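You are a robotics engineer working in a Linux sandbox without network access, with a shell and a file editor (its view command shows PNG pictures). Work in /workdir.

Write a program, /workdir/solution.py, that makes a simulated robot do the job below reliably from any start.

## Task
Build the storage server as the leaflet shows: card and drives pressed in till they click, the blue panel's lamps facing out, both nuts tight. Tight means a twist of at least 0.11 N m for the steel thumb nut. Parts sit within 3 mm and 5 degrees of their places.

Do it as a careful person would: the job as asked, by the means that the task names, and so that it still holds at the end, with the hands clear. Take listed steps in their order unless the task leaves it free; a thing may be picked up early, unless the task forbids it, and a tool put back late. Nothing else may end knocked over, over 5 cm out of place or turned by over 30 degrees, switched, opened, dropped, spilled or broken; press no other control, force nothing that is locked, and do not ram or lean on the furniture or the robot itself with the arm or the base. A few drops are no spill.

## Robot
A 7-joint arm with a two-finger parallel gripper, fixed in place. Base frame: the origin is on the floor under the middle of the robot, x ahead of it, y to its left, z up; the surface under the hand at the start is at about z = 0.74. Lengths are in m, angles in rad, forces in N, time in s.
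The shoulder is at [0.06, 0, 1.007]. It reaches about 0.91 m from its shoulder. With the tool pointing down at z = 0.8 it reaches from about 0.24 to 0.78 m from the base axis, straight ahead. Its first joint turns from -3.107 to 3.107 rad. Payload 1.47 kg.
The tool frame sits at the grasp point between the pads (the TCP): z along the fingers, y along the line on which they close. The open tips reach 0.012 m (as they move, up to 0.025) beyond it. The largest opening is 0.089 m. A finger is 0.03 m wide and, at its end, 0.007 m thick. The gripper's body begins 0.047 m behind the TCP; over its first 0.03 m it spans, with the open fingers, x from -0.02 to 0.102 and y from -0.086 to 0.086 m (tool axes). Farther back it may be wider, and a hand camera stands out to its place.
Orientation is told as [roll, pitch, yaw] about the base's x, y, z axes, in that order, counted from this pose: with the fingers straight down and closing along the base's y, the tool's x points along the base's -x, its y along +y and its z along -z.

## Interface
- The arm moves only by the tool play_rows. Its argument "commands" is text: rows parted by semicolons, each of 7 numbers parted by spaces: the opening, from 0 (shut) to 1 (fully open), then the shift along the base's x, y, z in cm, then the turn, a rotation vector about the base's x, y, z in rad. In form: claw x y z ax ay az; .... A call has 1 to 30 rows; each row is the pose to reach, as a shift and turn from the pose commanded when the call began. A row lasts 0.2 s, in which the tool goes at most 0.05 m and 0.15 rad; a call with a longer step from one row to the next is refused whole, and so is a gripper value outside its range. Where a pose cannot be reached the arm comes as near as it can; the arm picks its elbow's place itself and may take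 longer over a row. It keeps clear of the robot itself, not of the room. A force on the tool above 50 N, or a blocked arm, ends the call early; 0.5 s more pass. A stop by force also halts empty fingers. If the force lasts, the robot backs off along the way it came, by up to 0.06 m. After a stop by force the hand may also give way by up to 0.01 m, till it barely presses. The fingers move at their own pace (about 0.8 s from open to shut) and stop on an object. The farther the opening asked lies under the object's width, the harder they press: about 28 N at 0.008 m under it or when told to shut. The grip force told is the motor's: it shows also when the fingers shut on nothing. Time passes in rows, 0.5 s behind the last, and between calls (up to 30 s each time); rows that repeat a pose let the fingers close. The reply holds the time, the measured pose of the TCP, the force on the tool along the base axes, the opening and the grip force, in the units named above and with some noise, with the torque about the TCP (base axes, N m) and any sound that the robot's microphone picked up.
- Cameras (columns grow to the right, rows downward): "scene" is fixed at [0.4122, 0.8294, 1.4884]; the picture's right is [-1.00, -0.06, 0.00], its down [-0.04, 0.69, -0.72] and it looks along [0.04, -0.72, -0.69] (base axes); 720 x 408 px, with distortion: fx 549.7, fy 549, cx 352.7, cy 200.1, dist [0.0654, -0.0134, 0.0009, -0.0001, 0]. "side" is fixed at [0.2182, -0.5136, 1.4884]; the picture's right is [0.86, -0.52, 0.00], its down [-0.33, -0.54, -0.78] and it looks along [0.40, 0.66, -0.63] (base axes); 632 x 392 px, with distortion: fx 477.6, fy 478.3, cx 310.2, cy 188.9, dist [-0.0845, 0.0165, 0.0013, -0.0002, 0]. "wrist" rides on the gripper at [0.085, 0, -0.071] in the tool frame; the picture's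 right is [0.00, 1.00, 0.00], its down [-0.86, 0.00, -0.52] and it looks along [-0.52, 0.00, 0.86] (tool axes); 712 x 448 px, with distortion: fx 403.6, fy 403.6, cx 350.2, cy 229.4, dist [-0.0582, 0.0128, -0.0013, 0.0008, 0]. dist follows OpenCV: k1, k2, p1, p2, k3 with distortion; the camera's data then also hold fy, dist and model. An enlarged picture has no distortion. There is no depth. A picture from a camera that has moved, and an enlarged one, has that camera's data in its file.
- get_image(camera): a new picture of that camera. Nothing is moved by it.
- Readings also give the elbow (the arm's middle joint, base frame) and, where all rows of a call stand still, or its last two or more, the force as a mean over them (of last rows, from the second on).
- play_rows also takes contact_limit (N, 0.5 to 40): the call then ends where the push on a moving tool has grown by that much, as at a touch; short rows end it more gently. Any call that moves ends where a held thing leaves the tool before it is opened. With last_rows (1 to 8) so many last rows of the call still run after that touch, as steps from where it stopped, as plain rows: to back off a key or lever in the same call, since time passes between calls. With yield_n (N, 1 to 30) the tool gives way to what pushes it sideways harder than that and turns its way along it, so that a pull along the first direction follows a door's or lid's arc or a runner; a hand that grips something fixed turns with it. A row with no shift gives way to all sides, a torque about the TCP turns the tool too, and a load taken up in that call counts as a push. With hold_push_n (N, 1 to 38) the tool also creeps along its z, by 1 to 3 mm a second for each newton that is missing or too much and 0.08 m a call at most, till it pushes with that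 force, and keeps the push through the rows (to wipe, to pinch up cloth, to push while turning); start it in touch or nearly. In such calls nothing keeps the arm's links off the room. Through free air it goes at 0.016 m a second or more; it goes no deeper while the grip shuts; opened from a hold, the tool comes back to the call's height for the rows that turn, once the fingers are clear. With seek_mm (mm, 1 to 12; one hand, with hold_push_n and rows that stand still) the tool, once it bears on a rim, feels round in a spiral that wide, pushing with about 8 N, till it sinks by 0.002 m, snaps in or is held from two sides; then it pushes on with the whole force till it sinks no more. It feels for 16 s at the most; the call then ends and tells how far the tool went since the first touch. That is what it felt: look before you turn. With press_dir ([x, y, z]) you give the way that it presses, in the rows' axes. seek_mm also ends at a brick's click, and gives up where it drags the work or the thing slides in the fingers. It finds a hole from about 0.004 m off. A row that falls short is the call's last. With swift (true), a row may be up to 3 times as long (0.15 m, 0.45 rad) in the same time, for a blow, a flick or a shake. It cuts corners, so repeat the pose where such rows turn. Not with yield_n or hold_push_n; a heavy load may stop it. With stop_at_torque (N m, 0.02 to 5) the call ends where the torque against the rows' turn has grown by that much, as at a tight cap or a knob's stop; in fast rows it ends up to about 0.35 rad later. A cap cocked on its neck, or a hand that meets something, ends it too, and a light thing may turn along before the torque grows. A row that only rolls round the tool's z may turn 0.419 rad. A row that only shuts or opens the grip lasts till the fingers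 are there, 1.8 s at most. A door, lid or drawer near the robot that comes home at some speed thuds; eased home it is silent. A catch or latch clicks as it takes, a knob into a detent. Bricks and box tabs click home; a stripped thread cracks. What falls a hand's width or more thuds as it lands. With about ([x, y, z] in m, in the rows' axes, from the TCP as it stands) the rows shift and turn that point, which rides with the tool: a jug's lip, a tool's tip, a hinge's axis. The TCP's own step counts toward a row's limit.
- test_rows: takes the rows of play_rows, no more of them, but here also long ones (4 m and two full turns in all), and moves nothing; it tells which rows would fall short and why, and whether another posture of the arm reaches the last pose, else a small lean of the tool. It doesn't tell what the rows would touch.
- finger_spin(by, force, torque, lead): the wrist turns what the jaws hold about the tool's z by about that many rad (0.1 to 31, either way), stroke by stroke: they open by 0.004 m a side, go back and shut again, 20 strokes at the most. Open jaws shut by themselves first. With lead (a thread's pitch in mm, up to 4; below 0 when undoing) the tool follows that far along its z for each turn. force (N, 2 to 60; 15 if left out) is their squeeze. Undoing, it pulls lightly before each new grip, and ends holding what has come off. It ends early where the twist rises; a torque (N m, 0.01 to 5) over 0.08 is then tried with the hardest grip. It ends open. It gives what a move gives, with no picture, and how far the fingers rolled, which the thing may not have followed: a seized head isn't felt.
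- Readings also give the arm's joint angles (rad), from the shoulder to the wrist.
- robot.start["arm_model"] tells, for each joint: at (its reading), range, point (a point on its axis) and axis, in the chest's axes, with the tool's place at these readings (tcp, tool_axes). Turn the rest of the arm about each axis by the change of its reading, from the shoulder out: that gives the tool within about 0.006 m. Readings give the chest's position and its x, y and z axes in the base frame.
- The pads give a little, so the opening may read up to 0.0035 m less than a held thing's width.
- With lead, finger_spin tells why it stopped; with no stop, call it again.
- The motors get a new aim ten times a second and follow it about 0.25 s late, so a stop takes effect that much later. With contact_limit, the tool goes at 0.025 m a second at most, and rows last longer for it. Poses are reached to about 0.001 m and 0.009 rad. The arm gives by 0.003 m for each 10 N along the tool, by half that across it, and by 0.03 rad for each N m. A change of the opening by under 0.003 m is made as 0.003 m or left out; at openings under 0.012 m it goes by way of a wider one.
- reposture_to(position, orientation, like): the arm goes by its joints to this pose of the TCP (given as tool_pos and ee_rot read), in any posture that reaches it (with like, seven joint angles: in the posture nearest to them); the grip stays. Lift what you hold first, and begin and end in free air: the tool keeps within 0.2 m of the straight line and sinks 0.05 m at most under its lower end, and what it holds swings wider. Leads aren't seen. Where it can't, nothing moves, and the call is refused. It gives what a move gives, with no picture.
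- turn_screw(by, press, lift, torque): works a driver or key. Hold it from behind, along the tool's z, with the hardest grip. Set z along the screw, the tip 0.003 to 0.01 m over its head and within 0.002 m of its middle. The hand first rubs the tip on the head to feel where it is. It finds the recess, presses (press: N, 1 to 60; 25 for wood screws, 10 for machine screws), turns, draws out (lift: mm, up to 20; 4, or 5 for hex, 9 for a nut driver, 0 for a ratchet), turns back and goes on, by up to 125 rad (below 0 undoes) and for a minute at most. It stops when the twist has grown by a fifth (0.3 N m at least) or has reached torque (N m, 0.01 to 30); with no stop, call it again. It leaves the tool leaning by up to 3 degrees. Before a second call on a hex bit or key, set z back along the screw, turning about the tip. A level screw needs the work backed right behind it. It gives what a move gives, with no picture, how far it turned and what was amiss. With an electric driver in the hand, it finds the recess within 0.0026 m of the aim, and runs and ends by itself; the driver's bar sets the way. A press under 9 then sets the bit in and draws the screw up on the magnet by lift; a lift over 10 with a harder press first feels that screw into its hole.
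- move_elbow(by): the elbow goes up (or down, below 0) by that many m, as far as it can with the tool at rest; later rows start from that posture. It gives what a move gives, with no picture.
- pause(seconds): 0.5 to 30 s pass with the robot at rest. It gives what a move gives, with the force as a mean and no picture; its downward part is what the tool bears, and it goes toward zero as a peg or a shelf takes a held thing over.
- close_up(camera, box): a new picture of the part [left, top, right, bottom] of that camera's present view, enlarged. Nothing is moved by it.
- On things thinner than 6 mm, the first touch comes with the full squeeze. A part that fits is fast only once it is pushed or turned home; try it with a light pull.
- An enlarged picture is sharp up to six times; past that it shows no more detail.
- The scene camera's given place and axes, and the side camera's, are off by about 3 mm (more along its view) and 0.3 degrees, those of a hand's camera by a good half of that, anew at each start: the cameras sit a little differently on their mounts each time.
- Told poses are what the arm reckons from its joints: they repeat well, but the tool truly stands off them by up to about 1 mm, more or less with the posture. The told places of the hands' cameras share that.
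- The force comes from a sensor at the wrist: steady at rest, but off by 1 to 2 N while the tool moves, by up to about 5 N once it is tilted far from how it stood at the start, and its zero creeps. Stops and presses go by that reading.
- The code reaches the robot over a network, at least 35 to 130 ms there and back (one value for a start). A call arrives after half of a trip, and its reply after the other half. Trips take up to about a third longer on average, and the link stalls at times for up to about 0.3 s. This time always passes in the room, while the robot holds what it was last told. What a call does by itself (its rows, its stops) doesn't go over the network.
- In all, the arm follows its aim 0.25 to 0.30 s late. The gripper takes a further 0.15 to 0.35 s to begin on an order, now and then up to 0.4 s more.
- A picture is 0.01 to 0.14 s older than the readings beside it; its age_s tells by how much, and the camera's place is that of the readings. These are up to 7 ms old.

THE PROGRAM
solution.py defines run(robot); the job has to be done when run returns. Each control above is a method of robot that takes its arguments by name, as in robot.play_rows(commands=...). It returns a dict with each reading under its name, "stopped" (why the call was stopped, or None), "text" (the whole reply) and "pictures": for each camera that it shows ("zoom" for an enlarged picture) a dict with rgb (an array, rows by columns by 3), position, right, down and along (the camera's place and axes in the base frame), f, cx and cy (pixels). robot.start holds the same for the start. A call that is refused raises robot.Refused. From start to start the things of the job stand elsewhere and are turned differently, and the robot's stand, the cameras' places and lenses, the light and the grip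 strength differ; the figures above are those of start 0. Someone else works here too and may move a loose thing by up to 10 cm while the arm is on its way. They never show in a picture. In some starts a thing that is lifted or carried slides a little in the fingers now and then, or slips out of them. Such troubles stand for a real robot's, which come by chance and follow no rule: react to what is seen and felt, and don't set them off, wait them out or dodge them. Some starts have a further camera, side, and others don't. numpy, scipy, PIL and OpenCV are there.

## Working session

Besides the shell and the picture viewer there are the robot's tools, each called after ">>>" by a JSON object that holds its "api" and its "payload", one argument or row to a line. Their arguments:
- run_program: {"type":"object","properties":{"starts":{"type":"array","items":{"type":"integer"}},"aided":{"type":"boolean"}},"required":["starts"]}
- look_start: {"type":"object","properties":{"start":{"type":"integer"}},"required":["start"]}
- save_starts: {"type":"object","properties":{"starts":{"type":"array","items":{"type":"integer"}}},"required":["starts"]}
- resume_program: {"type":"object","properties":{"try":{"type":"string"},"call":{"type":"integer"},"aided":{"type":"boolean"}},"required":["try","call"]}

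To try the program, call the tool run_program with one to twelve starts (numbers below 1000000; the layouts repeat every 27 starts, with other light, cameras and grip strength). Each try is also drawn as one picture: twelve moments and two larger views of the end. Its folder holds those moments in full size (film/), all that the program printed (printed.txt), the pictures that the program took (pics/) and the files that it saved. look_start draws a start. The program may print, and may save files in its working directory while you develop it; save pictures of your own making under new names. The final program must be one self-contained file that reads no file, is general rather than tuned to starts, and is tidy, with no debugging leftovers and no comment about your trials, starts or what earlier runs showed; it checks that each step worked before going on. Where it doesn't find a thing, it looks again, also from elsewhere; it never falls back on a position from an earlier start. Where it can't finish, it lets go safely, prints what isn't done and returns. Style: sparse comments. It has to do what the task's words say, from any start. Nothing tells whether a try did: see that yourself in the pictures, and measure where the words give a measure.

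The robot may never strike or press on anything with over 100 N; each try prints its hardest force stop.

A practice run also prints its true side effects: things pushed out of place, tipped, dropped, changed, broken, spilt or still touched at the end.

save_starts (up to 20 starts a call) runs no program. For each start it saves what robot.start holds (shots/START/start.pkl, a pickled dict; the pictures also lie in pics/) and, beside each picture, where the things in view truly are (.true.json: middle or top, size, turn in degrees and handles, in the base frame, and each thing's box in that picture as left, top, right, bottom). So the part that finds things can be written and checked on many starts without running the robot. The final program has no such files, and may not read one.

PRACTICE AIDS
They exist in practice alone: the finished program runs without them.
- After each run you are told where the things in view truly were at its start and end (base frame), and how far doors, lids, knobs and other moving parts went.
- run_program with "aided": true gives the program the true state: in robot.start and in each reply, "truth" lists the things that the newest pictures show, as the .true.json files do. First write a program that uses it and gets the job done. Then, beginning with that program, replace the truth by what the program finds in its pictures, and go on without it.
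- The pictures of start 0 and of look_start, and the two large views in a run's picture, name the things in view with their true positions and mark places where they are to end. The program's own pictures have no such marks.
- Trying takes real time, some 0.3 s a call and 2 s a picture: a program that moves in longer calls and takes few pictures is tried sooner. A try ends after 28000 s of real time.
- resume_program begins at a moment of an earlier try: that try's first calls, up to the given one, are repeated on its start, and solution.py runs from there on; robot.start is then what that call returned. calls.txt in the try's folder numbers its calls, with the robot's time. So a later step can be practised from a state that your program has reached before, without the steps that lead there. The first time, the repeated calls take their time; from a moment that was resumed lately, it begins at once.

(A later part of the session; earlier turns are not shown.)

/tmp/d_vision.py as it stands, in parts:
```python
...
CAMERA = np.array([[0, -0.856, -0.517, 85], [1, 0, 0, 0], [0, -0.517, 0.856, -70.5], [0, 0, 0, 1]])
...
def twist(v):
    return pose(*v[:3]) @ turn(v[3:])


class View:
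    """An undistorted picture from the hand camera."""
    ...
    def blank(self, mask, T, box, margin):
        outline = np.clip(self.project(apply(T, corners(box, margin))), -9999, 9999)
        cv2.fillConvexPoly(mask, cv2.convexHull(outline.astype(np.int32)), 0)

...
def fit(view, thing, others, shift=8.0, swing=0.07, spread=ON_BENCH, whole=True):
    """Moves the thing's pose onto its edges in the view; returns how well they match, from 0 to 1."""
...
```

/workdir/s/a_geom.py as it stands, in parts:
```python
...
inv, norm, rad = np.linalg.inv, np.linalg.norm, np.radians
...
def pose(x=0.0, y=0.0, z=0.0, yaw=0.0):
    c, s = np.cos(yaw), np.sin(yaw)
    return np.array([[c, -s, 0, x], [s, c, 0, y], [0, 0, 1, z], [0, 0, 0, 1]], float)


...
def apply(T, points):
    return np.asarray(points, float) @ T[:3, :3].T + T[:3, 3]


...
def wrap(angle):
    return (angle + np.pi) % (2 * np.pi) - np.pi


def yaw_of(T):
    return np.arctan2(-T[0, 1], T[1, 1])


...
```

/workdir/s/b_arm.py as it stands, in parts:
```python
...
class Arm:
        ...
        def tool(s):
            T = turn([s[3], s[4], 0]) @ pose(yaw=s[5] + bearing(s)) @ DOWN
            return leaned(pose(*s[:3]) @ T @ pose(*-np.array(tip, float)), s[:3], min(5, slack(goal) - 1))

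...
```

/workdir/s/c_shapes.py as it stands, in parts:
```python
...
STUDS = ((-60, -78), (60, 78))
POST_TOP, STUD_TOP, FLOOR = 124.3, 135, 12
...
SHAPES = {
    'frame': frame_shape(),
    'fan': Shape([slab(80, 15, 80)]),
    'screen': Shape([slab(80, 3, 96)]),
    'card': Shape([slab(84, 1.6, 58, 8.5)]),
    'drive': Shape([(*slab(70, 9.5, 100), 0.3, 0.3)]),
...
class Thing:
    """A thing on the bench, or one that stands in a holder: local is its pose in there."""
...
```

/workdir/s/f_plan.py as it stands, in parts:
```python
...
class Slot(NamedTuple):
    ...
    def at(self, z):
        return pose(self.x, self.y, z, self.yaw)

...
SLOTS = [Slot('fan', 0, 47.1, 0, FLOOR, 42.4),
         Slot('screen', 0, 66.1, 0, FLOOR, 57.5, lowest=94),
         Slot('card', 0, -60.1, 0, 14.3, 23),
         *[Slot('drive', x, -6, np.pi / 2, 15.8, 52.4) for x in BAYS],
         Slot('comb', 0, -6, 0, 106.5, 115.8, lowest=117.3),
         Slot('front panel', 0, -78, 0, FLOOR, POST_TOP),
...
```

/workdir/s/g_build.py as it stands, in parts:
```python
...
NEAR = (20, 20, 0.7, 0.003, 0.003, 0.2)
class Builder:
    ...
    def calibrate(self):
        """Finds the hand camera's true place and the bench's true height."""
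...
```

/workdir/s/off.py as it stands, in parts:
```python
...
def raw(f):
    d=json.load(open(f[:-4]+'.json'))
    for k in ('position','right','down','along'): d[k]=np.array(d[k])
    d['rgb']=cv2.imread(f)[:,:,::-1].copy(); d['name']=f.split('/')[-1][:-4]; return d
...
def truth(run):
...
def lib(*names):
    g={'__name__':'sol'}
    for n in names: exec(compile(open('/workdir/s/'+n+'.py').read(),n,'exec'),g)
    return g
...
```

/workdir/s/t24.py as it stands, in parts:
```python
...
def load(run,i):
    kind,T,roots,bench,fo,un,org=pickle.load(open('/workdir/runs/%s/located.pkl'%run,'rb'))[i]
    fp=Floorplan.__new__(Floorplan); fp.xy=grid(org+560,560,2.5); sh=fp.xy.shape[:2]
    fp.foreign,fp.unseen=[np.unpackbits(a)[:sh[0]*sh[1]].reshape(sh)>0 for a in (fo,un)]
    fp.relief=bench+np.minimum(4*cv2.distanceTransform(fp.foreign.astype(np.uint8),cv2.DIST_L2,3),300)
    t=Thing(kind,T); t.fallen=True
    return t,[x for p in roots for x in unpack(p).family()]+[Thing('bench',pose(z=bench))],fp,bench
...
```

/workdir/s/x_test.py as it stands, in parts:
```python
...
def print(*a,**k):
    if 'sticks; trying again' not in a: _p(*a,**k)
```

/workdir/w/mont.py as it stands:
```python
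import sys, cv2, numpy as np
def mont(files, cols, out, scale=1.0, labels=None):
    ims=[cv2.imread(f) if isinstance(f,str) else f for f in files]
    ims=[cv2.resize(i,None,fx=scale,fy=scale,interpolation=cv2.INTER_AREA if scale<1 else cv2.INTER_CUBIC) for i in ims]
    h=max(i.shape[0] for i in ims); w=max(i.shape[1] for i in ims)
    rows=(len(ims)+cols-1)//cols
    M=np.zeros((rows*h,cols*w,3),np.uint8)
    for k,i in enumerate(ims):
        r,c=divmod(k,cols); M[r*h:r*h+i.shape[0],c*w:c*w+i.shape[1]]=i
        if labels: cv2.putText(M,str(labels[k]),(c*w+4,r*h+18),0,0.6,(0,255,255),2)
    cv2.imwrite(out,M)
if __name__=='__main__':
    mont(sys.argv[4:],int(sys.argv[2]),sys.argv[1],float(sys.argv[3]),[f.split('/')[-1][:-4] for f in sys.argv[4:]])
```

View /workdir/w/m291b.png

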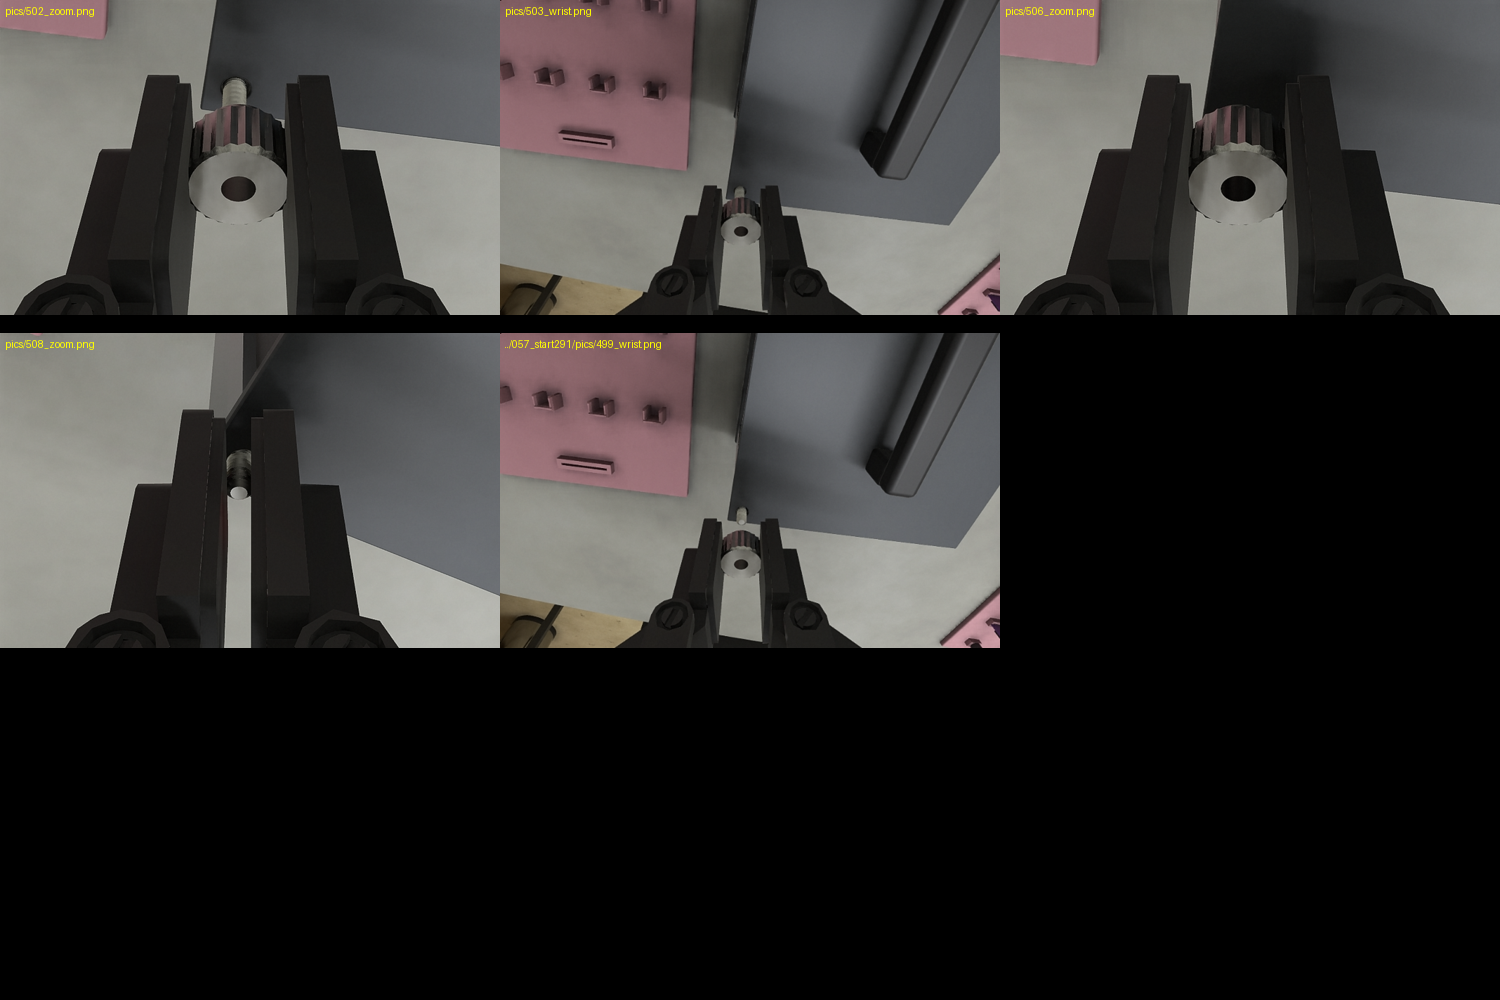

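```bash
cd /workdir/s; cp old/final1.py ../solution.py; cat d_vision.py; sed -n 1,57p c_shapes.py; sed -n 57,224p c_shapes.py
```

```text
# ---------------------------------------------------------------- pictures

CAMERA = np.array([[0, -0.856, -0.517, 85], [1, 0, 0, 0], [0, -0.517, 0.856, -70.5], [0, 0, 0, 1]])


def fingertip(opening):
    """How far the fingers reach past the TCP."""
    return np.sqrt(55 ** 2 - (opening / 2 - 9) ** 2) - 29.3


def hand_boxes(opening, top=-200):
    """Five boxes for the hand's body and camera, then those for the fingers."""
    w, tip = opening / 2, fingertip(opening)
    blocks = [(-28, 28, -52, 52, top, -46), (-38, 38, -52, 52, top, -85), (-57, 0, -17, 17, top, -82),
              (74, 110, -14, 14, top, -66), (0, 80, -6, 6, top, -88), (-15, 15, -w - 18, w + 18, top, tip - 40)]
    blocks += [(-7, 7, -w - out, w + out, top, tip - back) for out, back in ((30, 47), (42, 56), (53, 62))]
    for s in (-1, 1):
        blocks += [(-15, 15, s * w, s * (w + 7), top, tip), (-8, 8, s * w, s * (w + 14), top, tip - 9)]
    return as_boxes(blocks)


def twist(v):
    return pose(*v[:3]) @ turn(v[3:])


class View:
    """An undistorted picture from the hand camera."""

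    def __init__(self, picture, opening):
        f, fy = picture['f'], picture.get('fy', picture['f'])
        self.f, self.centre = f, np.array([picture['cx'], picture['cy']])
        lens = [np.array([[f, 0, self.centre[0]], [0, g, self.centre[1]], [0, 0, 1]]) for g in (fy, f)]
        self.rgb = cv2.undistort(picture['rgb'], lens[0], np.array(picture.get('dist', np.zeros(5)), float), None, lens[1])
        self.tone = cv2.GaussianBlur(np.sqrt(self.rgb.astype(np.float32) + 4) * 16, (0, 0), 0.6)
        u, _, v = np.linalg.svd(np.c_[picture['right'], picture['down'], picture['along']])
        self.told = pose(*1000 * np.array(picture['position']))
        self.told[:3, :3] = u @ v
        self.T = self.told
        self.clear = np.zeros(self.rgb.shape[:2], np.uint8)
        self.clear[4:-4, 4:-4] = 1
        for box in hand_boxes(opening, -62)[5:]:
            self.blank(self.clear, self.told @ inv(CAMERA), box, 3)
        self.colours = self.grain = None

    def blank(self, mask, T, box, margin):
        outline = np.clip(self.project(apply(T, corners(box, margin))), -9999, 9999)
        cv2.fillConvexPoly(mask, cv2.convexHull(outline.astype(np.int32)), 0)

    def pixel(self, points):
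        return self.centre + self.f * points[..., :2] / np.maximum(points[..., 2:], 1e-3)

    def project(self, points):
        return self.pixel(apply(inv(self.T), points))

    def shows(self, uv, mask=None):
        uv = np.round(np.clip(uv, 0, np.array(self.clear.shape[::-1]) - 1)).astype(int)
        return (self.clear if mask is None else mask)[uv[..., 1], uv[..., 0]] > 0

    def sample(self, image, uv):
        uv = uv.astype(np.float32)
        return cv2.remap(image, uv[..., 0], uv[..., 1], cv2.INTER_LINEAR, borderMode=cv2.BORDER_REPLICATE)

    def grain_along(self, lines, unseen):
        """For rows of points: how far the picture's edges run along the row, from -1 to 1."""
        if self.grain is None:
            gx, gy = (cv2.Sobel(self.tone, -1, *d) / 8 for d in ((1, 0), (0, 1)))
            tensor = np.dstack([(gx * gx - gy * gy).mean(2), (2 * gx * gy).mean(2)])
            self.grain = tensor / (norm(tensor, axis=2, keepdims=True) + 5)
        uv = self.project(lines)
        x, y = unit(uv[:, -1] - uv[:, 0]).T
        return np.where(self.shows(uv), (self.sample(self.grain, uv) * np.c_[y * y - x * x, -2 * x * y][:, None]).sum(2), unseen)

    def colour(self):
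        """Per pixel: redness, blueness and lightness as logarithms, the bench's grey being zero."""
        if self.colours is None:
            r, g, b = np.log(cv2.GaussianBlur(self.rgb.astype(np.float32), (0, 0), 0.8) + 8).transpose(2, 0, 1)
            c = np.dstack([r - g, b - g, (r + g + b) / 3])
            some = c[::4, ::4][self.clear[::4, ::4] > 0]
            grey = np.median(some, 0)
            for width in (3, 2, 1.5, 1, 1, 1):
                grey = some[(np.abs(some - grey) < width * np.array([0.04, 0.04, 0.25])).all(1)].mean(0)
            self.colours = c - grey
        return self.colours


def edge_points(view, things, others):
    """Points on the edges of the things that the view shows, and the edges' normals in the picture."""
    points = np.concatenate([apply(t.T, t.shape.points) for t in things])
    along = np.concatenate([t.shape.along @ t.T[:3, :3].T for t in things])
    uv = view.project(points)
    tangent = view.project(points + along) - uv
    length = norm(tangent, axis=1)
    keep = np.flatnonzero(view.shows(uv) & (length * norm(points - view.T[:3, 3], axis=1) > 0.25 * view.f))
    for t in list(things) + list(others):
        local = inv(t.T)
        keep = keep[~t.shape.hides(apply(local, points[keep]), apply(local, view.T[:3, 3]))]
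    return points[keep], tangent[keep][:, ::-1] * (1, -1) / length[keep, None]


def contrast(view, uv, normal, span):
    """The contrast across each edge point, for offsets of up to span pixels."""
    offsets = np.arange(-span - 1, span + 1.01, 0.5)
    line = uv[:, None] + normal[:, None] * offsets[:, None]
    tangent = normal[:, None, ::-1] * (1, -1)
    tone = sum(view.sample(view.tone, line + k * tangent) for k in (-2, -1, 0, 1, 2)) / 5
    return offsets[1:-1], norm(tone[:, 2:] - tone[:, :-2], axis=2) / np.sqrt(3)


def nearest_edges(view, uv, normal, span):
    offsets, g = contrast(view, uv, normal, span)
    inner = g[:, 1:-1]
    merit = ((inner >= g[:, :-2]) & (inner > g[:, 2:]) & (inner > 1.2)) * inner / (inner + 4)
    k = (merit * np.exp(-0.5 * (offsets[1:-1] / (0.6 * span)) ** 2)).argmax(1)
    row = np.arange(len(uv))
    a, b, c = g[row, k], g[row, k + 1], g[row, k + 2]
    offset = offsets[k + 1] + np.clip(0.25 * (a - c) / np.minimum(a - 2 * b + c, -1e-6), -0.25, 0.25)
    return offset, merit[row, k]


def slopes(camera, f, T, points, normal):
    """Pixels along the normals per twist of the thing at T (six columns) and of the camera (six more)."""
    p = apply(inv(camera), points)
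    g = f / p[:, 2:] * np.c_[normal, -(normal * p[:, :2]).sum(1) / p[:, 2]]
    local = g @ camera[:3, :3].T @ T[:3, :3]
    return np.c_[local, np.cross(apply(inv(T), points), local), -g, -np.cross(p, g)]


def robust_step(J, offset, weight, spread, moved=0.0):
    """Least squares that discounts stray edges; spread is how far each unknown may be from its first guess."""
    step, stiffness = np.zeros(J.shape[1]), 3 / np.square(spread)
    for _ in range(8):
        error = offset - J @ step
        w = weight / (1 + (error / max(0.4, np.median(np.abs(error[weight > 0])))) ** 2)
        step = np.linalg.solve(J.T @ (J * w[:, None]) + np.diag(stiffness), J.T @ (w * offset) - stiffness * moved)
    return step


ON_BENCH = (20, 20, 0.01, 1e-5, 1e-5, 0.2)


def fit(view, thing, others, shift=8.0, swing=0.07, spread=ON_BENCH, whole=True):
    """Moves the thing's pose onto its edges in the view; returns how well they match, from 0 to 1."""
    things = thing.family() if whole else [thing]
    others = [t for t in others if t not in things]
    points, normal = edge_points(view, things, others)
    if len(points) < 20:
        return 0.0
    if shift:
        some = slice(None, None, 1 + len(points) // 500)
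        J = slopes(view.T, view.f, thing.T, points[some], normal[some])[:, [0, 1, 5]]
        pitch = 1.0 / np.percentile(np.abs(J), 80, axis=0)
        axes = [np.linspace(-s, s, 2 * min(int(np.ceil(s / p)), 12) + 1) for s, p in zip((shift, shift, swing), pitch)]
        trials = np.stack(np.meshgrid(*axes), -1).reshape(-1, 3).astype(np.float32)
        span = int(min(60, np.ceil((np.abs(J) @ (shift, shift, swing)).max()) + 2))
        _, g = contrast(view, view.project(points[some]), normal[some], span)
        g = cv2.GaussianBlur(g / (g + 5), (0, 1), 1.2)
        g -= 0.7 * cv2.blur(g, (13, 1))
        column = np.clip(2 * (J.astype(np.float32) @ trials.T + span + 0.75), 0, g.shape[1] - 1).astype(np.int16)
        across = J[:, :2] / np.maximum(norm(J[:, :2], axis=1, keepdims=True), 1e-6)
        rarity = (1 + ((across @ across.T) ** 8).sum(1)) ** -0.6
        x, y, yaw = trials[(rarity @ np.take_along_axis(g, column, 1)).argmax()]
        thing.T = thing.T @ pose(x, y, 0, yaw)
    moved = np.zeros(6)
    for span in (3, 2.5, 2, 2):
        points, normal = edge_points(view, things, others)
        if len(points) < 20:
            return 0.0
        offset, weight = nearest_edges(view, view.project(points), normal, span)
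        if np.count_nonzero(weight) < 10:
            return 0.0
        J = slopes(view.T, view.f, thing.T, points, normal)[:, :6]
        step = robust_step(J, offset, weight, spread, moved)
        thing.T, moved = thing.T @ twist(step), moved + step
    return float(np.mean(weight * np.exp(-0.5 * ((offset - J @ step) / 0.7) ** 2)))


def calibrate(views, frame, others, mount):
    """The hand camera's true place on its mount, from views of the frame that differ by the last joint."""
    T, seen = frame.T, []
    for view in views:
        view.T, frame.T = view.told @ twist(mount), T
        fit(view, frame, others, spread=(20, 20, 4, 0.006, 0.006, 0.2))
        points, normal = edge_points(view, [frame], [t for t in others if t is not frame])
        uv = view.project(points)
        offset, weight = nearest_edges(view, uv, normal, 2)
        seen.append((view, apply(inv(frame.T), points), uv + normal * offset[:, None], normal, weight))
    spread, moved = (20, 20, 0.01, 0.004, 0.004, 0.2, 3, 3, 30, 0.003, 0.003, 0.003), np.r_[np.zeros(6), mount]
    for _ in range(3):
        rows = []
        for view, local, uv, normal, weight in seen:
            view.T, points = view.told @ twist(moved[6:]), apply(T, local)
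            offset = ((uv - view.project(points)) * normal).sum(1)
            rows.append(np.c_[slopes(view.T, view.f, T, points, normal), offset, weight / 10])
        rows = np.concatenate(rows)
        step = robust_step(rows[:, :12], rows[:, 12], rows[:, 13], spread, moved)
        T, moved = T @ twist(step[:6]), moved + step
    frame.T = T
    DEBUG('calibrate', np.round(moved * ([1] * 3 + [1e3] * 3 + [1] * 3 + [1e3] * 3), 1), np.median(np.abs(rows[:, 12])).round(2))
    return moved[6:]


# ---------------------------------------------------------------- shapes of the things

def as_boxes(blocks):
    return np.array([np.sort(np.reshape(b[:6], (3, 2)), 1).T for b in blocks], float)


def corners(box, margin=0.0):
    return np.array(list(itertools.product(*zip(box[0] - margin, box[1] + margin))))


class Shape:
    """Blocks (x0, x1, y0, y1, z0, z1, with a chamfer's width and height) and drawn outlines."""

    def __init__(self, blocks, outlines=(), step=3.0, edged=True):
        self.boxes = as_boxes(blocks)
        self.size = np.abs(self.boxes).max((0, 1))
        edges = [edge for loop in outlines for edge in zip(loop, np.roll(loop, -1, 0) if len(loop) > 2 else loop[1:])]
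        for block, ((x0, y0, z0), (x1, y1, z1)) in zip(blocks if edged else (), self.boxes):
            levels = [(0, z0), (0, z1 - block[7]), (block[6], z1)] if len(block) > 6 else [(0, z0), (0, z1)]
            rings = [np.array([(x0 + i, y0 + i, z), (x1 - i, y0 + i, z), (x1 - i, y1 - i, z), (x0 + i, y1 - i, z)])
                     for i, z in levels]
            edges += [(a, b) for ring in rings for a, b in zip(ring, np.roll(ring, -1, 0))]
            edges += list(zip(*rings[:2]))
        points, along = [], []
        for a, b in edges:
            n = max(1, round(norm(b - a) / step))
            points += [a + (b - a) * (k + 0.5) / n for k in range(n)]
            along += [(b - a) / norm(b - a)] * n
        self.points, self.along = np.array(points), np.array(along)
        self.cores = self.boxes + np.array([[0.06, 0.06, 0.06], [-0.06, -0.06, -0.06]])
        self.cores[:, 1, 2] -= [block[7] if len(block) > 6 else 0 for block in blocks]

    def hides(self, points, eye):
        way = eye - points
        way[np.abs(way) < 1e-9] = 1e-9
        hidden = np.zeros(len(points), bool)
        for low, high in self.cores:
            a, b = (low - points) / way, (high - points) / way
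            hidden |= np.maximum(np.minimum(a, b).max(1), 0) < np.minimum(np.maximum(a, b).min(1), 1)
        return hidden


def circle(x, y, z, r, n=16):
    a = np.arange(n) * 2 * np.pi / n
    return np.c_[x + r * np.cos(a), y + r * np.sin(a), np.full(n, z)]


def oblong(x, y0, y1, z):
    return np.array([(-x, y0, z), (x, y0, z), (x, y1, z), (-x, y1, z)], float)


def slab(length, thickness, top, bottom=0):
    return -length / 2, length / 2, -thickness / 2, thickness / 2, bottom, top


BAYS = (-36, -12, 12, 36)
BAYS = (-36, -12, 12, 36)
STUDS = ((-60, -78), (60, 78))
POST_TOP, STUD_TOP, FLOOR = 124.3, 135, 12
STOCK = {'drive rack': [('fan', -47, 88, 0), ('screen', 47, 88, 0), ('card', 0, -102, 0)]
         + [('drive', x, -12, np.pi / 2) for x in (66, 22, -22, -66)],
         'panel rack': [('front panel', 0, -55.5, 0), ('vented panel', 0, -18.5, 0),
                        ('side panel', 0, 18.5, 0), ('side panel', 0, 55.5, 0)]}


def guides(x, y, yaw, half, gap, lip, *rest):
    """The two channels that take a part's ends."""
    for s in (-1, 1):
        walls = [(s * half, s * (half + 3), -gap - 3, gap + 3)]
        for a, b, c, d in walls + [(s * (half - lip), s * (half + 1.8), t * gap, t * (gap + 3)) for t in (-1, 1)]:
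            yield (x + c, x + d, y + a, y + b, *rest) if yaw else (x + a, x + b, y + c, y + d, *rest)


def rack_shape(kind, length, width, top):
    blocks = [slab(length, width, 7.5)]
    for part, x, y, yaw in STOCK[kind]:
        half, gap, _ = SHAPES[part].size
        if part == 'card':
            blocks.append((x - 24, x + 24, y - 3.7, y + 3.7, 7.5, 14.5))
        else:
            blocks += guides(x, y, yaw, half + 0.5, gap + 0.3, 8, 7.5, top)
    return Shape(blocks, step=4)


def frame_shape():
    blocks = [(*slab(134, 170, FLOOR), 0.6, 0.6), (-23.15, 23.15, -64.25, -55.95, FLOOR, 22.4)]
    for sx, sy in itertools.product((-1, 1), repeat=2):
        x, y, rest = 60 * sx, 78 * sy, (FLOOR, POST_TOP, 0.95, 2.1)
        blocks.append((x - 5, x + 5, y - 5, y + 5, *rest))
        for s in (-1, 1):
            blocks.append((x + 1.92 * s, x + 5 * s, y - 4 * sy, y - 10.5 * sy, *rest))
            blocks.append((x - 4 * sx, x - 10.5 * sx, y + 1.92 * s, y + 5 * s, *rest))
    for x in BAYS:
        blocks += [(x - 4.75, x + 4.75, -41.45, 29.45, FLOOR, 15.75), (x - 1.3, x + 1.3, -34, 2, 15.75, 20.7)]
        blocks += guides(x, -6, np.pi / 2, 35.45, 5.1, 5, FLOOR, 52.4, 0.95, 2.1)
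    for y, gap, top in ((47.1, 7.9, 42.4), (66.1, 1.87, 57.5)):
        blocks += guides(0, y, 0, 40.5, gap, 5, FLOOR, top, 0.95, 2.1)
    blocks += [(x - 2.3, x + 2.3, y - 2.3, y + 2.3, POST_TOP, STUD_TOP) for x, y in STUDS]
    return Shape(blocks, [oblong(21.15, -61.85, -58.35, 22.4), oblong(53.1, -66.8, 43.2, FLOOR + 0.1)])


def nut_shape():
    rims = [circle(0, 0, 14, 2.8, 12), circle(0, 0, 14, 8.3, 28), circle(0, 0, 0, 8.8, 28)]
    shape = Shape([slab(12, 12, 13.5)], rims, edged=False)
    shape.boxes, shape.size = np.array([[(-9, -9, 0), (9, 9, 14)]], float), np.array([9, 9, 14.0])
    return shape


SHAPES = {
    'frame': frame_shape(),
    'fan': Shape([slab(80, 15, 80)]),
    'screen': Shape([slab(80, 3, 96)]),
    'card': Shape([slab(84, 1.6, 58, 8.5)]),
    'drive': Shape([(*slab(70, 9.5, 100), 0.3, 0.3)]),
    'front panel': Shape([slab(109, 3, 111)]),
    'vented panel': Shape([slab(109, 3, 111)]),
    'side panel': Shape([slab(145, 3, 111)]),
    'comb': Shape([slab(100, 22, 15, 9.5)] + [(a, b, -11, 11, 0, 9.5) for a, b in
                                              ((-50, -41.5), (-30.5, -17.5), (-6.5, 6.5), (17.5, 30.5), (41.5, 50))]),
    'lid': Shape([slab(170, 134, 3), slab(89.2, 13.6, 27.5, 20),
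                  (-44.6, -32.6, -6.8, 6.8, 3, 20), (32.6, 44.6, -6.8, 6.8, 3, 20)],
                 [circle(y, -x, 3, 3.3, 8) for x, y in STUDS]),
    'nut': nut_shape(),
    'bench': Shape([slab(3000, 3000, 0, -100)], step=3000),
}
SHAPES.update({rack[0]: rack_shape(*rack) for rack in (('drive rack', 189, 254, 22.7), ('panel rack', 169, 145, 26.5))})


def on_face(loop):
    """An outline drawn in the level plane, stood up on a slab's face."""
    return loop[:, [0, 2, 1]]


def bladed_fan():
    r = np.array([17, 23.5, 30, 36.5, 30, 23.5])
    edges = [(rad(360 * k / 7 + 0.66 * r + start), y) for k in range(7) for start, y in ((-9.7, -6.3), (-51, 5.2))]
    blades = [np.c_[r * np.cos(angle), 0 * r + y, 40 + r * np.sin(angle)] for angle, y in edges]
    rings = [on_face(circle(0, 40, y, r, 2 * round(r))) for y, r in ((-7.5, 13.3), (-7.5, 16), (7.5, 16), (-7.5, 38), (7.5, 38))]
    shape = Shape([slab(80, 15, 80)], blades + rings)
    shape.cores = as_boxes([slab(79.9, 10, 79.9, 0.1), slab(79.9, 14.9, 2, 0.1), slab(79.9, 14.9, 79.9, 78)]
                           + [(38 * s, 39.9 * s, -7.45, 7.45, 0.1, 79.9) for s in (-1, 1)])
    return shape


def tapered_comb():
    teeth = np.reshape([-50] + [x + side for x in BAYS for side in (-5.3, 5.3)] + [50], (5, 2))
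    face = np.array([p for a, b in teeth
                     for p in ((a, 11, 9.3), (a, 11, 4.3), (a + 2, 9, 0), (b - 2, 9, 0), (b, 11, 4.3), (b, 11, 9.3))])
    face[[0, -1], 2] = 15
    faces = [face, face * (1, -1, 1)]
    blocks = [block for a, b in teeth for block in ((a, b, -11, 11, 4.3, 9.3), (a + 2, b - 2, -9, 9, 0, 4.3))]
    return Shape(blocks + [slab(100, 22, 15, 9.3)], faces + list(np.stack(faces, 1)), edged=False)


class RoundNut(Shape):
    """The nut as it looks from any side: its rims, and its flanks where the view grazes them."""

    def __init__(self):
        rims = [circle(0, 0, z, r, round(3.4 * r) + 3) for z, r in ((14, 2.8), (14, 8.4), (4, 8.6), (0, 6.3), (0, 2.8))]
        flanks = np.concatenate([circle(0, 0, z, 8.9 if z > 4 else 6.3, 24) for z in range(1, 14, 2)])
        self.points = np.concatenate(rims + [flanks])
        self.along = np.concatenate([unit(np.cross(UP, rim)) for rim in rims] + [0 * flanks + UP])
        self.boxes, self.size = as_boxes([slab(12.6, 12.6, 14)]), SHAPES['nut'].size

    def hides(self, points, eye):
        way = unit(eye - points)
        ray = points[:, None] + way[:, None] * np.arange(0.5, 24)[:, None]
        r, z = norm(ray[..., :2], axis=2), ray[..., 2]
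        flank = ~np.isin(points[:, 2].round(1), (0, 4, 14))
        grazed = np.abs((unit(points[:, :2]) * unit(way[:, :2])).sum(1)) < 0.13
        return ((r < np.where(z > 4, 8.3, 6)) & (np.abs(z - 7) < 6.9)).any(1) | flank & ~grazed


# with the details that tell which way round a fallen part lies
MARKED = {
    'fan': bladed_fan(),
    'screen': Shape([slab(80, 3, 96)], [on_face(oblong(35, 5, 78, y)) for y in (-1.5, 1.5)]),
    'card': Shape([slab(84, 1.6, 58, 8.5), slab(40, 1.3, 57.8), (-4, 20, -7.2, -0.8, 17, 41)]),
    'drive': Shape([slab(70, 9.5, 100)], [on_face(oblong(29, *z, -4.75)) for z in ((22.5, 75), (75, 93))]),
    'comb': tapered_comb(),
    'nut': RoundNut(),
}


class Thing:
    """A thing on the bench, or one that stands in a holder: local is its pose in there."""

    def __init__(self, kind, local, holder=None):
        self.kind, self.parts, self.holder, self.fallen = kind, [], None, False
        self.attach(holder, local)

    @property
    def shape(self):
        return MARKED[self.kind] if self.fallen and self.kind in MARKED else SHAPES[self.kind]

    @property
    def middle(self):
        return apply(self.T, (0, 0, self.shape.size[2] / 2))

    def attach(self, holder, local):
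        if self.holder:
            self.holder.parts.remove(self)
        self.holder, self.local = holder, local
        if holder:
            holder.parts.append(self)

    @property
    def T(self):
        return self.holder.T @ self.local if self.holder else self.local

    @T.setter
    def T(self, T):
        self.local = inv(self.holder.T) @ T if self.holder else T

    def family(self):
        return [self] + self.parts


def make(kind, T):
    thing = Thing(kind, T)
    for part, x, y, yaw in STOCK.get(kind, ()):
        Thing(part, pose(x, y, 8, yaw), thing)
    return thing
```

```bash
cd /workdir/s; cat off.py | head -50; cat ../runs/057_start291/pics/499_wrist.json; nproc
```

```text
import sys,glob,json,numpy as np,cv2
sys.path.insert(0,'/workdir/w')
from mont import mont
import lay
def raw(f):
    d=json.load(open(f[:-4]+'.json'))
    for k in ('position','right','down','along'): d[k]=np.array(d[k])
    d['rgb']=cv2.imread(f)[:,:,::-1].copy(); d['name']=f.split('/')[-1][:-4]; return d
def files(run): return [f for f in sorted(glob.glob(f'/workdir/runs/{run}/pics/*_wrist.png')) if '/000_' not in f]
SETS=[d.split('/')[-1] for d in sorted(glob.glob('/workdir/runs/01[56]_*'))]
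def truth(run):
    s=int(run.split('start')[1])%27; T=lay.things(s); g=lambda n:[t for t in T if t['name']==n]
    P=lambda t:(np.array(t['centre'][:2])*1000,np.radians(t['yaw'])); o={}
    c,y=P(g('server fan')[0]); o['A']=(c-lay.rz(y)@[-47,88],y)
    c,y=P(g('front panel')[0]); o['B']=(c-lay.rz(y)@[0,-55.5],y)
    for k,n in (('frame','server frame'),('lid','server lid'),('comb','drive comb')):
        if g(n): o[k]=P(g(n)[0])
    o['nuts']=[P(t)[0] for t in g('steel thumb nut')]
    return o
def lib(*names):
    g={'__name__':'sol'}
    for n in names: exec(compile(open('/workdir/s/'+n+'.py').read(),n,'exec'),g)
    return g
def overlay(g,view,things,others=(),scale=1.3,im=None,col=(0,0,255)):
    if im is None: im=cv2.resize((255*((view.rgb[:,:,::-1]*(0.6+0.4*view.clear[...,None]))/255.)**0.7).astype(np.uint8),None,fx=scale,fy=scale,interpolation=cv2.INTER_CUBIC)
    P,n=g['edge_points'](view,things,[t for t in others if t not in things])
    for u,v in (view.project(P)+.5)*scale-.5: cv2.circle(im,(int(u*8),int(v*8)),5,col,-1,cv2.LINE_AA,3)
    return im
def mount(run):
    L=open(f'/workdir/runs/{run}/debug.txt').read().split('calibrate [')[-1].split(']')[0].split()
    return np.array([float(x) for x in L[6:]])*([1]*3+[1e-3]*3)
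def bench(run): return 740+float(open(f'/workdir/runs/{run}/debug.txt').read().split('bench rise')[1].split()[0])
def sights(run):
    "(slot index, label, picture file, following lines) for each sight after the calibration"
    L=[l.rstrip() for l in open(f'/workdir/runs/{run}/debug.txt')]; F=files(run); out=[]; n=-1
    # walk backwards: every picture late in the run belongs to one 'sight frame/rack' line
    idx=[i for i,l in enumerate(L) if l.startswith('  sight')]
    slot={}
    for i,l in enumerate(L):
        n+=l.startswith('=='); slot[i]=n
    return L,F,idx,slot
{"position": [0.6415, 0.1666, 0.9869], "right": [0.2766, -0.961, -0.0006], "down": [-0.8237, -0.2375, 0.515], "along": [-0.495, -0.1419, -0.8572], "f": 403.6, "cx": 350.2, "cy": 229.4, "fy": 403.6, "dist": [-0.0582, 0.0128, -0.0013, 0.0008, 0], "model": "radial", "age_s": 0.02}2
```

```bash
cd /workdir/s; cat > t30.py <<'E'
from off import *
import pickle,os
g=lib('a_geom','b_arm','c_shapes','d_vision','e_search','e2_fallen','f_plan','f2_regrasp','g_build'); g['DEBUG']=lambda *a:None
globals().update({k:v for k,v in g.items() if not k.startswith('__')})
np.set_printoptions(suppress=True,linewidth=200)
def pics(run):
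    L=[l.split() for l in open(f'/workdir/runs/{run}/calls.txt')]
    F=sorted([f for f in glob.glob(f'/workdir/runs/{run}/pics/*.png') if '/000_' not in f],key=lambda f:int(f.split('/')[-1].split('_')[0]))
    idx=[i for i,l in enumerate(L) if l[3] in ('get_image','close_up')]
    assert len(idx)==len(F),(run,len(idx),len(F))
    return L,dict(zip(idx,F))
def full(T,n=13):
    fr=Thing('frame',T)
    for s in SLOTS[:n]: Thing(s.kind,s.at(s.seat),fr)
    return fr
def cases():
    out=[]
    for d in sorted(glob.glob('/workdir/runs/05[67]_*')):
        run=d.split('/')[-1]; L,P=pics(run); tr=truth(run)
        c,y=tr['frame']; fr=Thing('frame',pose(*c,740,y))
        rep=[i for i,l in enumerate(L) if l[3]=='reposture_to']
        k=next(i for i in rep if i+2 in rep and i+4 in rep)
        views=[View(raw(P[k+j]),89) for j in (1,3,5)]
        best=None
        for dy in (0,np.pi):
            fr.T=pose(*c,740,y+dy); m=fit(views[1],fr,[])
            if best is None or m>best[0]: best=(m,fr.T)
        fr.T=best[1]
        mt=calibrate(views,fr,[fr],np.zeros(6)); mt=calibrate(views,fr,[fr],mt)
        yaw=yaw_of(fr.T)
        for i,l in enumerate(L):
            if l[3]=='finger_spin' and L[i-1][3]!='finger_spin':
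                j=max(q for q in P if q<i)
                ok=float(l[1])-float(L[i-1][1])>50
                out.append(dict(run=run,f=P[j],mount=mt,yaw=yaw,c=fr.T[:2,3],ok=ok,call=j+1))
    return out
if __name__=='__main__':
    C=cases(); pickle.dump(C,open('/workdir/w/nutcases.pkl','wb')); print(len(C))
E
time python3 t30.py
cat > t31.py <<'E'
from t30 import *
C=pickle.load(open('/workdir/w/nutcases.pkl','rb'))
def setup(c):
    view=View(raw(c['f']),17); view.T=view.told@twist(c['mount']); tool=view.told@inv(CAMERA)
    p=tool[:3,3]
    opts=[pose(*p[:2],740,c['yaw'])@pose(-x,-y) for x,y in STUDS]
    k=c.get('k')
    if k is None:
        sc=[]
        for T in opts:
            fr=full(T); sc.append(fit(view,fr,[],8,0.06,NEAR))
        k=c['k']=int(np.argmax(sc))
    nut=pose(*p[:2],p[2]-26.5)
    view.blank(view.clear,nut,SHAPES['nut'].boxes[0]+[(0,0,-8),(0,0,0)],1.5)
    return view,full(opts[k]),np.r_[STUDS[k],STUD_TOP],p
if __name__=='__main__':
  for c in C:
    view,fr,stud,p=setup(c); T=fr.T
    m=fit(view,fr,[],8,0.06,NEAR); d=(apply(fr.T,stud)-p)[:2]@(view.told@inv(CAMERA))[:2,:2]; dy=wrap(yaw_of(fr.T)-c['yaw'])
    fr.T=T; m0=fit(view,fr,[],2,0.03,NEAR); d0=(apply(fr.T,stud)-p)[:2]@(view.told@inv(CAMERA))[:2,:2]
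    print(c['run'][-3:],c['call'],'ok ' if c['ok'] else 'BAD',c['k'],'wide %.2f'%m,d.round(1),round(dy,3),'  near %.2f'%m0,d0.round(1),c['f'].split('/')[-1])
  pickle.dump(C,open('/workdir/w/nutcases.pkl','wb'))
E
time python3 t31.py
```

```text
54
270 431 ok  0 wide 0.43 [1.2 0.6] -0.002   near 0.43 [1.2 0.6] 479_wrist.png
270 456 ok  1 wide 0.33 [-0.4  0.6] -0.002   near 0.33 [-0.4  0.6] 508_wrist.png
271 449 ok  0 wide 0.37 [1.1 0.2] -0.009   near 0.37 [1.2 0.2] 498_wrist.png
271 487 ok  1 wide 0.28 [ 0.1 -1.7] 0.005   near 0.28 [ 0.1 -1.7] 540_wrist.png
272 408 ok  0 wide 0.39 [0.5 0.5] -0.003   near 0.39 [0.5 0.6] 452_wrist.png
272 431 ok  1 wide 0.32 [-2.2 -0. ] -0.003   near 0.32 [-2.1 -0. ] 478_wrist.png
273 515 ok  0 wide 0.43 [-0.8  0.5] -0.001   near 0.43 [-0.8  0.5] 564_wrist.png
273 564 ok  1 wide 0.47 [1.2 0.8] 0.003   near 0.47 [1.2 0.8] 616_wrist.png
274 447 ok  0 wide 0.47 [ 1.4 -0.2] -0.001   near 0.47 [ 1.4 -0.2] 495_wrist.png
274 469 BAD 1 wide 0.40 [ 1.1 -0.8] -0.0   near 0.40 [ 1.1 -0.8] 519_wrist.png
274 573 ok  1 wide 0.40 [ 1.  -0.4] -0.0   near 0.40 [ 1.  -0.4] 628_wrist.png
275 396 ok  0 wide 0.41 [1.3 1. ] -0.009   near 0.41 [1.3 1. ] 441_wrist.png
275 418 ok  1 wide 0.34 [-0.1 -0.4] -0.007   near 0.34 [-0.1 -0.4] 466_wrist.png
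276 396 ok  0 wide 0.48 [ 1.  -0.4] -0.004   near 0.48 [ 1.  -0.4] 441_wrist.png
276 422 ok  1 wide 0.36 [-0.1 -0.5] 0.001   near 0.36 [-0.1 -0.5] 470_wrist.png
277 446 ok  0 wide 0.48 [-0.7  0.3] -0.006   near 0.48 [-0.7  0.3] 494_wrist.png
277 484 ok  1 wide 0.34 [-2.2 -0. ] -0.014   near 0.34 [-2.1 -0. ] 535_wrist.png
278 429 ok  0 wide 0.41 [0.9 0.1] -0.004   near 0.41 [1.  0.1] 476_wrist.png
278 454 ok  1 wide 0.40 [ 0.  -2.1] 0.015   near 0.41 [ 0.  -2.1] 504_wrist.png
279 436 ok  0 wide 0.39 [1.7 0.1] -0.011   near 0.39 [1.7 0.1] 482_wrist.png
279 458 BAD 1 wide 0.36 [ 0.5 -0.9] -0.004   near 0.36 [ 0.5 -0.9] 507_wrist.png
279 566 ok  1 wide 0.36 [-0.2 -0.3] -0.004   near 0.36 [-0.2 -0.3] 619_wrist.png
280 408 ok  0 wide 0.37 [-0.4  0.1] -0.001   near 0.37 [-0.4  0.1] 454_wrist.png
280 446 ok  1 wide 0.31 [ 0.2 -0. ] 0.0   near 0.31 [0.2 0. ] 495_wrist.png
281 410 ok  0 wide 0.42 [-0.2  0.2] -0.003   near 0.43 [-0.1  0.3] 454_wrist.png
281 446 ok  1 wide 0.36 [-0.7  0.3] -0.002   near 0.36 [-0.8  0.3] 493_wrist.png
282 539 ok  0 wide 0.37 [-0. -0.] -0.004   near 0.37 [ 0. -0.] 589_wrist.png
282 578 ok  1 wide 0.43 [-1.3  0.2] -0.001   near 0.43 [-1.3  0.2] 631_wrist.png
283 420 ok  0 wide 0.37 [-1.  -0.9] -0.01   near 0.37 [-1.  -0.9] 467_wrist.png
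283 442 ok  1 wide 0.39 [-0.5 -0.3] -0.009   near 0.39 [-0.5 -0.3] 492_wrist.png
284 413 ok  0 wide 0.46 [ 0.8 -0.7] -0.008   near 0.46 [ 0.8 -0.7] 459_wrist.png
284 464 ok  1 wide 0.41 [-0.5 -0.1] -0.005   near 0.41 [-0.5 -0.1] 514_wrist.png
285 405 ok  0 wide 0.32 [0.7 0.3] -0.004   near 0.32 [0.8 0.3] 452_wrist.png
285 440 ok  1 wide 0.28 [ 0.  -0.2] 0.005   near 0.28 [ 0.  -0.2] 490_wrist.png
286 435 ok  0 wide 0.50 [ 1.  -0.5] 0.002   near 0.50 [ 1.  -0.5] 483_wrist.png
286 457 ok  1 wide 0.43 [-0.1  0.7] -0.006   near 0.43 [-0.1  0.7] 508_wrist.png
287 503 ok  0 wide 0.38 [0.5 0. ] 0.001   near 0.38 [0.5 0. ] 555_wrist.png
287 525 ok  1 wide 0.44 [1.6 0.6] -0.001   near 0.44 [1.6 0.6] 579_wrist.png
288 521 ok  0 wide 0.42 [0.8 0.4] -0.002   near 0.42 [0.8 0.4] 567_wrist.png
288 544 ok  1 wide 0.38 [-0.2 -0.2] 0.0   near 0.38 [-0.2 -0.2] 593_wrist.png
289 407 ok  0 wide 0.36 [-1.2 -0.4] -0.001   near 0.36 [-1.  -0.5] 453_wrist.png
289 429 BAD 1 wide 0.34 [-1.4 -0.7] 0.002   near 0.35 [-1.4 -0.7] 478_wrist.png
289 577 ok  1 wide 0.30 [-1.2 -1.5] 0.013   near 0.30 [-1.2 -1.5] 635_wrist.png
290 412 ok  0 wide 0.31 [1.6 0.3] -0.006   near 0.35 [ 1.4 -0.1] 458_wrist.png
290 450 ok  1 wide 0.33 [ 0.2 -0.1] 0.002   near 0.33 [ 0.2 -0.1] 499_wrist.png
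291 451 BAD 0 wide 0.53 [0.7 0. ] -0.002   near 0.53 [0.7 0. ] 499_wrist.png
291 724 BAD 0 wide 0.41 [-0.3 -0.3] -0.004   near 0.40 [2.4 0.2] 783_wrist.png
291 1043 BAD 0 wide 0.51 [-7.4 -0.6] -0.001   near 0.42 [-2.8 -0. ] 1111_wrist.png
291 1182 ok  0 wide 0.53 [-3.5 -3.4] -0.015   near 0.42 [ 0.5 -2.8] 1254_wrist.png
291 1207 ok  1 wide 0.43 [-1.  1.] -0.022   near 0.42 [-1.  1.] 1280_wrist.png
292 512 ok  0 wide 0.40 [-1.   0.2] -0.004   near 0.40 [-1.   0.2] 563_wrist.png
292 555 ok  1 wide 0.45 [-0.1  0.1] -0.004   near 0.45 [-0.1  0.1] 609_wrist.png
293 484 ok  0 wide 0.45 [1.  0.3] -0.01   near 0.45 [1.  0.3] 533_wrist.png
293 506 ok  1 wide 0.40 [-0.4 -0.1] -0.007   near 0.40 [-0.4 -0.1] 559_wrist.png
real	1m39.774s
user	2m8.111s
sys	0m5.009s

real	1m35.694s
user	1m59.372s
sys	0m4.597s
```

```bash
cd /workdir/s; cat > t32.py <<'E'
from t31 import *
rng=np.random.default_rng(0)
def job(c):
    view,fr,stud,p=setup(c); T=fr.T; R=(view.told@inv(CAMERA))[:2,:2]
    res=[]
    for i in range(5):
        fr.T=T@pose(*rng.normal(0,0.7,2),rng.normal(0,0.3),rng.normal(0,0.006))
        m=fit(view,fr,[],8,0.06,NEAR); res.append((round(m,2),((apply(fr.T,stud)-p)[:2]@R).round(1).tolist()))
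    multi=[]
    for x,y in itertools.product((-5.5,0,5.5),repeat=2):
        fr.T=T@pose(x,y)
        m=fit(view,fr,[],3,0.025,NEAR); multi.append((round(m,2),((apply(fr.T,stud)-p)[:2]@R).round(1).tolist()))
    best=max(multi); wrong=max([(0,0)]+[r for r in multi+res if norm(np.array(r[1])-best[1])>2.5])
    bad=[r for r in res if norm(np.array(r[1])-best[1])>2.5]
    print(c['run'][-3:],c['call'],'ok ' if c['ok'] else 'BAD','best',best,'best wrong',wrong,'wide wrong',len(bad),bad[:1],flush=True)
for c in sorted(C,key=lambda c:c['ok'])[int(sys.argv[1])::2]: job(c)
E
export OMP_NUM_THREADS=1 OPENBLAS_NUM_THREADS=1; (python3 t32.py 0 > ../w/t32a.txt 2>&1 &) ; (python3 t32.py 1 > ../w/t32b.txt 2>&1 &)
cd /workdir/runs/057_start291; python3 - <<'E'
from PIL import Image, ImageDraw
import glob,json,numpy as np
F=sorted([f for f in glob.glob('pics/*_wrist.png') if '/000_' not in f],key=lambda f:int(f.split('/')[-1].split('_')[0]))
P=np.array([0.66,-0.27,0.75]); out=[]
for f in F:
    d=json.load(open(f[:-4]+'.json')); v=P-d['position']; z=v@d['along']; u=d['cx']+d['f']*(v@d['right'])/z; w=d['cy']+d['f']*(v@d['down'])/z
    n=int(f.split('/')[-1].split('_')[0])
    if z>0 and 20<u<690 and 20<w<430 and (n>470 or n<20): out.append((n,f,u,w,z))
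print([o[0] for o in out])
out=out[::max(1,len(out)//30+1)] if len(out)>30 else out
W=Image.new('RGB',(1500,250*((len(out)+5)//6)))
for i,(n,f,u,w,z) in enumerate(out):
    s=403*0.13/z; im=Image.open(f).convert('RGB').crop((u-s,w-s,u+s,w+s)).resize((250,250)); ImageDraw.Draw(im).text((5,5),str(n),fill=(255,255,0)); W.paste(im,((i%6)*250,(i//6)*250))
W.save('/workdir/w/m291c.png')
E
```

```text
[6, 8, 517, 540, 542, 561, 563, 802, 825, 830, 832, 849, 855, 879, 885, 900, 906, 920, 926, 939, 941, 959, 965, 991, 995, 997, 1027, 1033, 1055, 1061, 1087, 1093, 1147, 1171, 1175, 1177, 1199, 1203, 1205, 1231, 1235, 1237]
```

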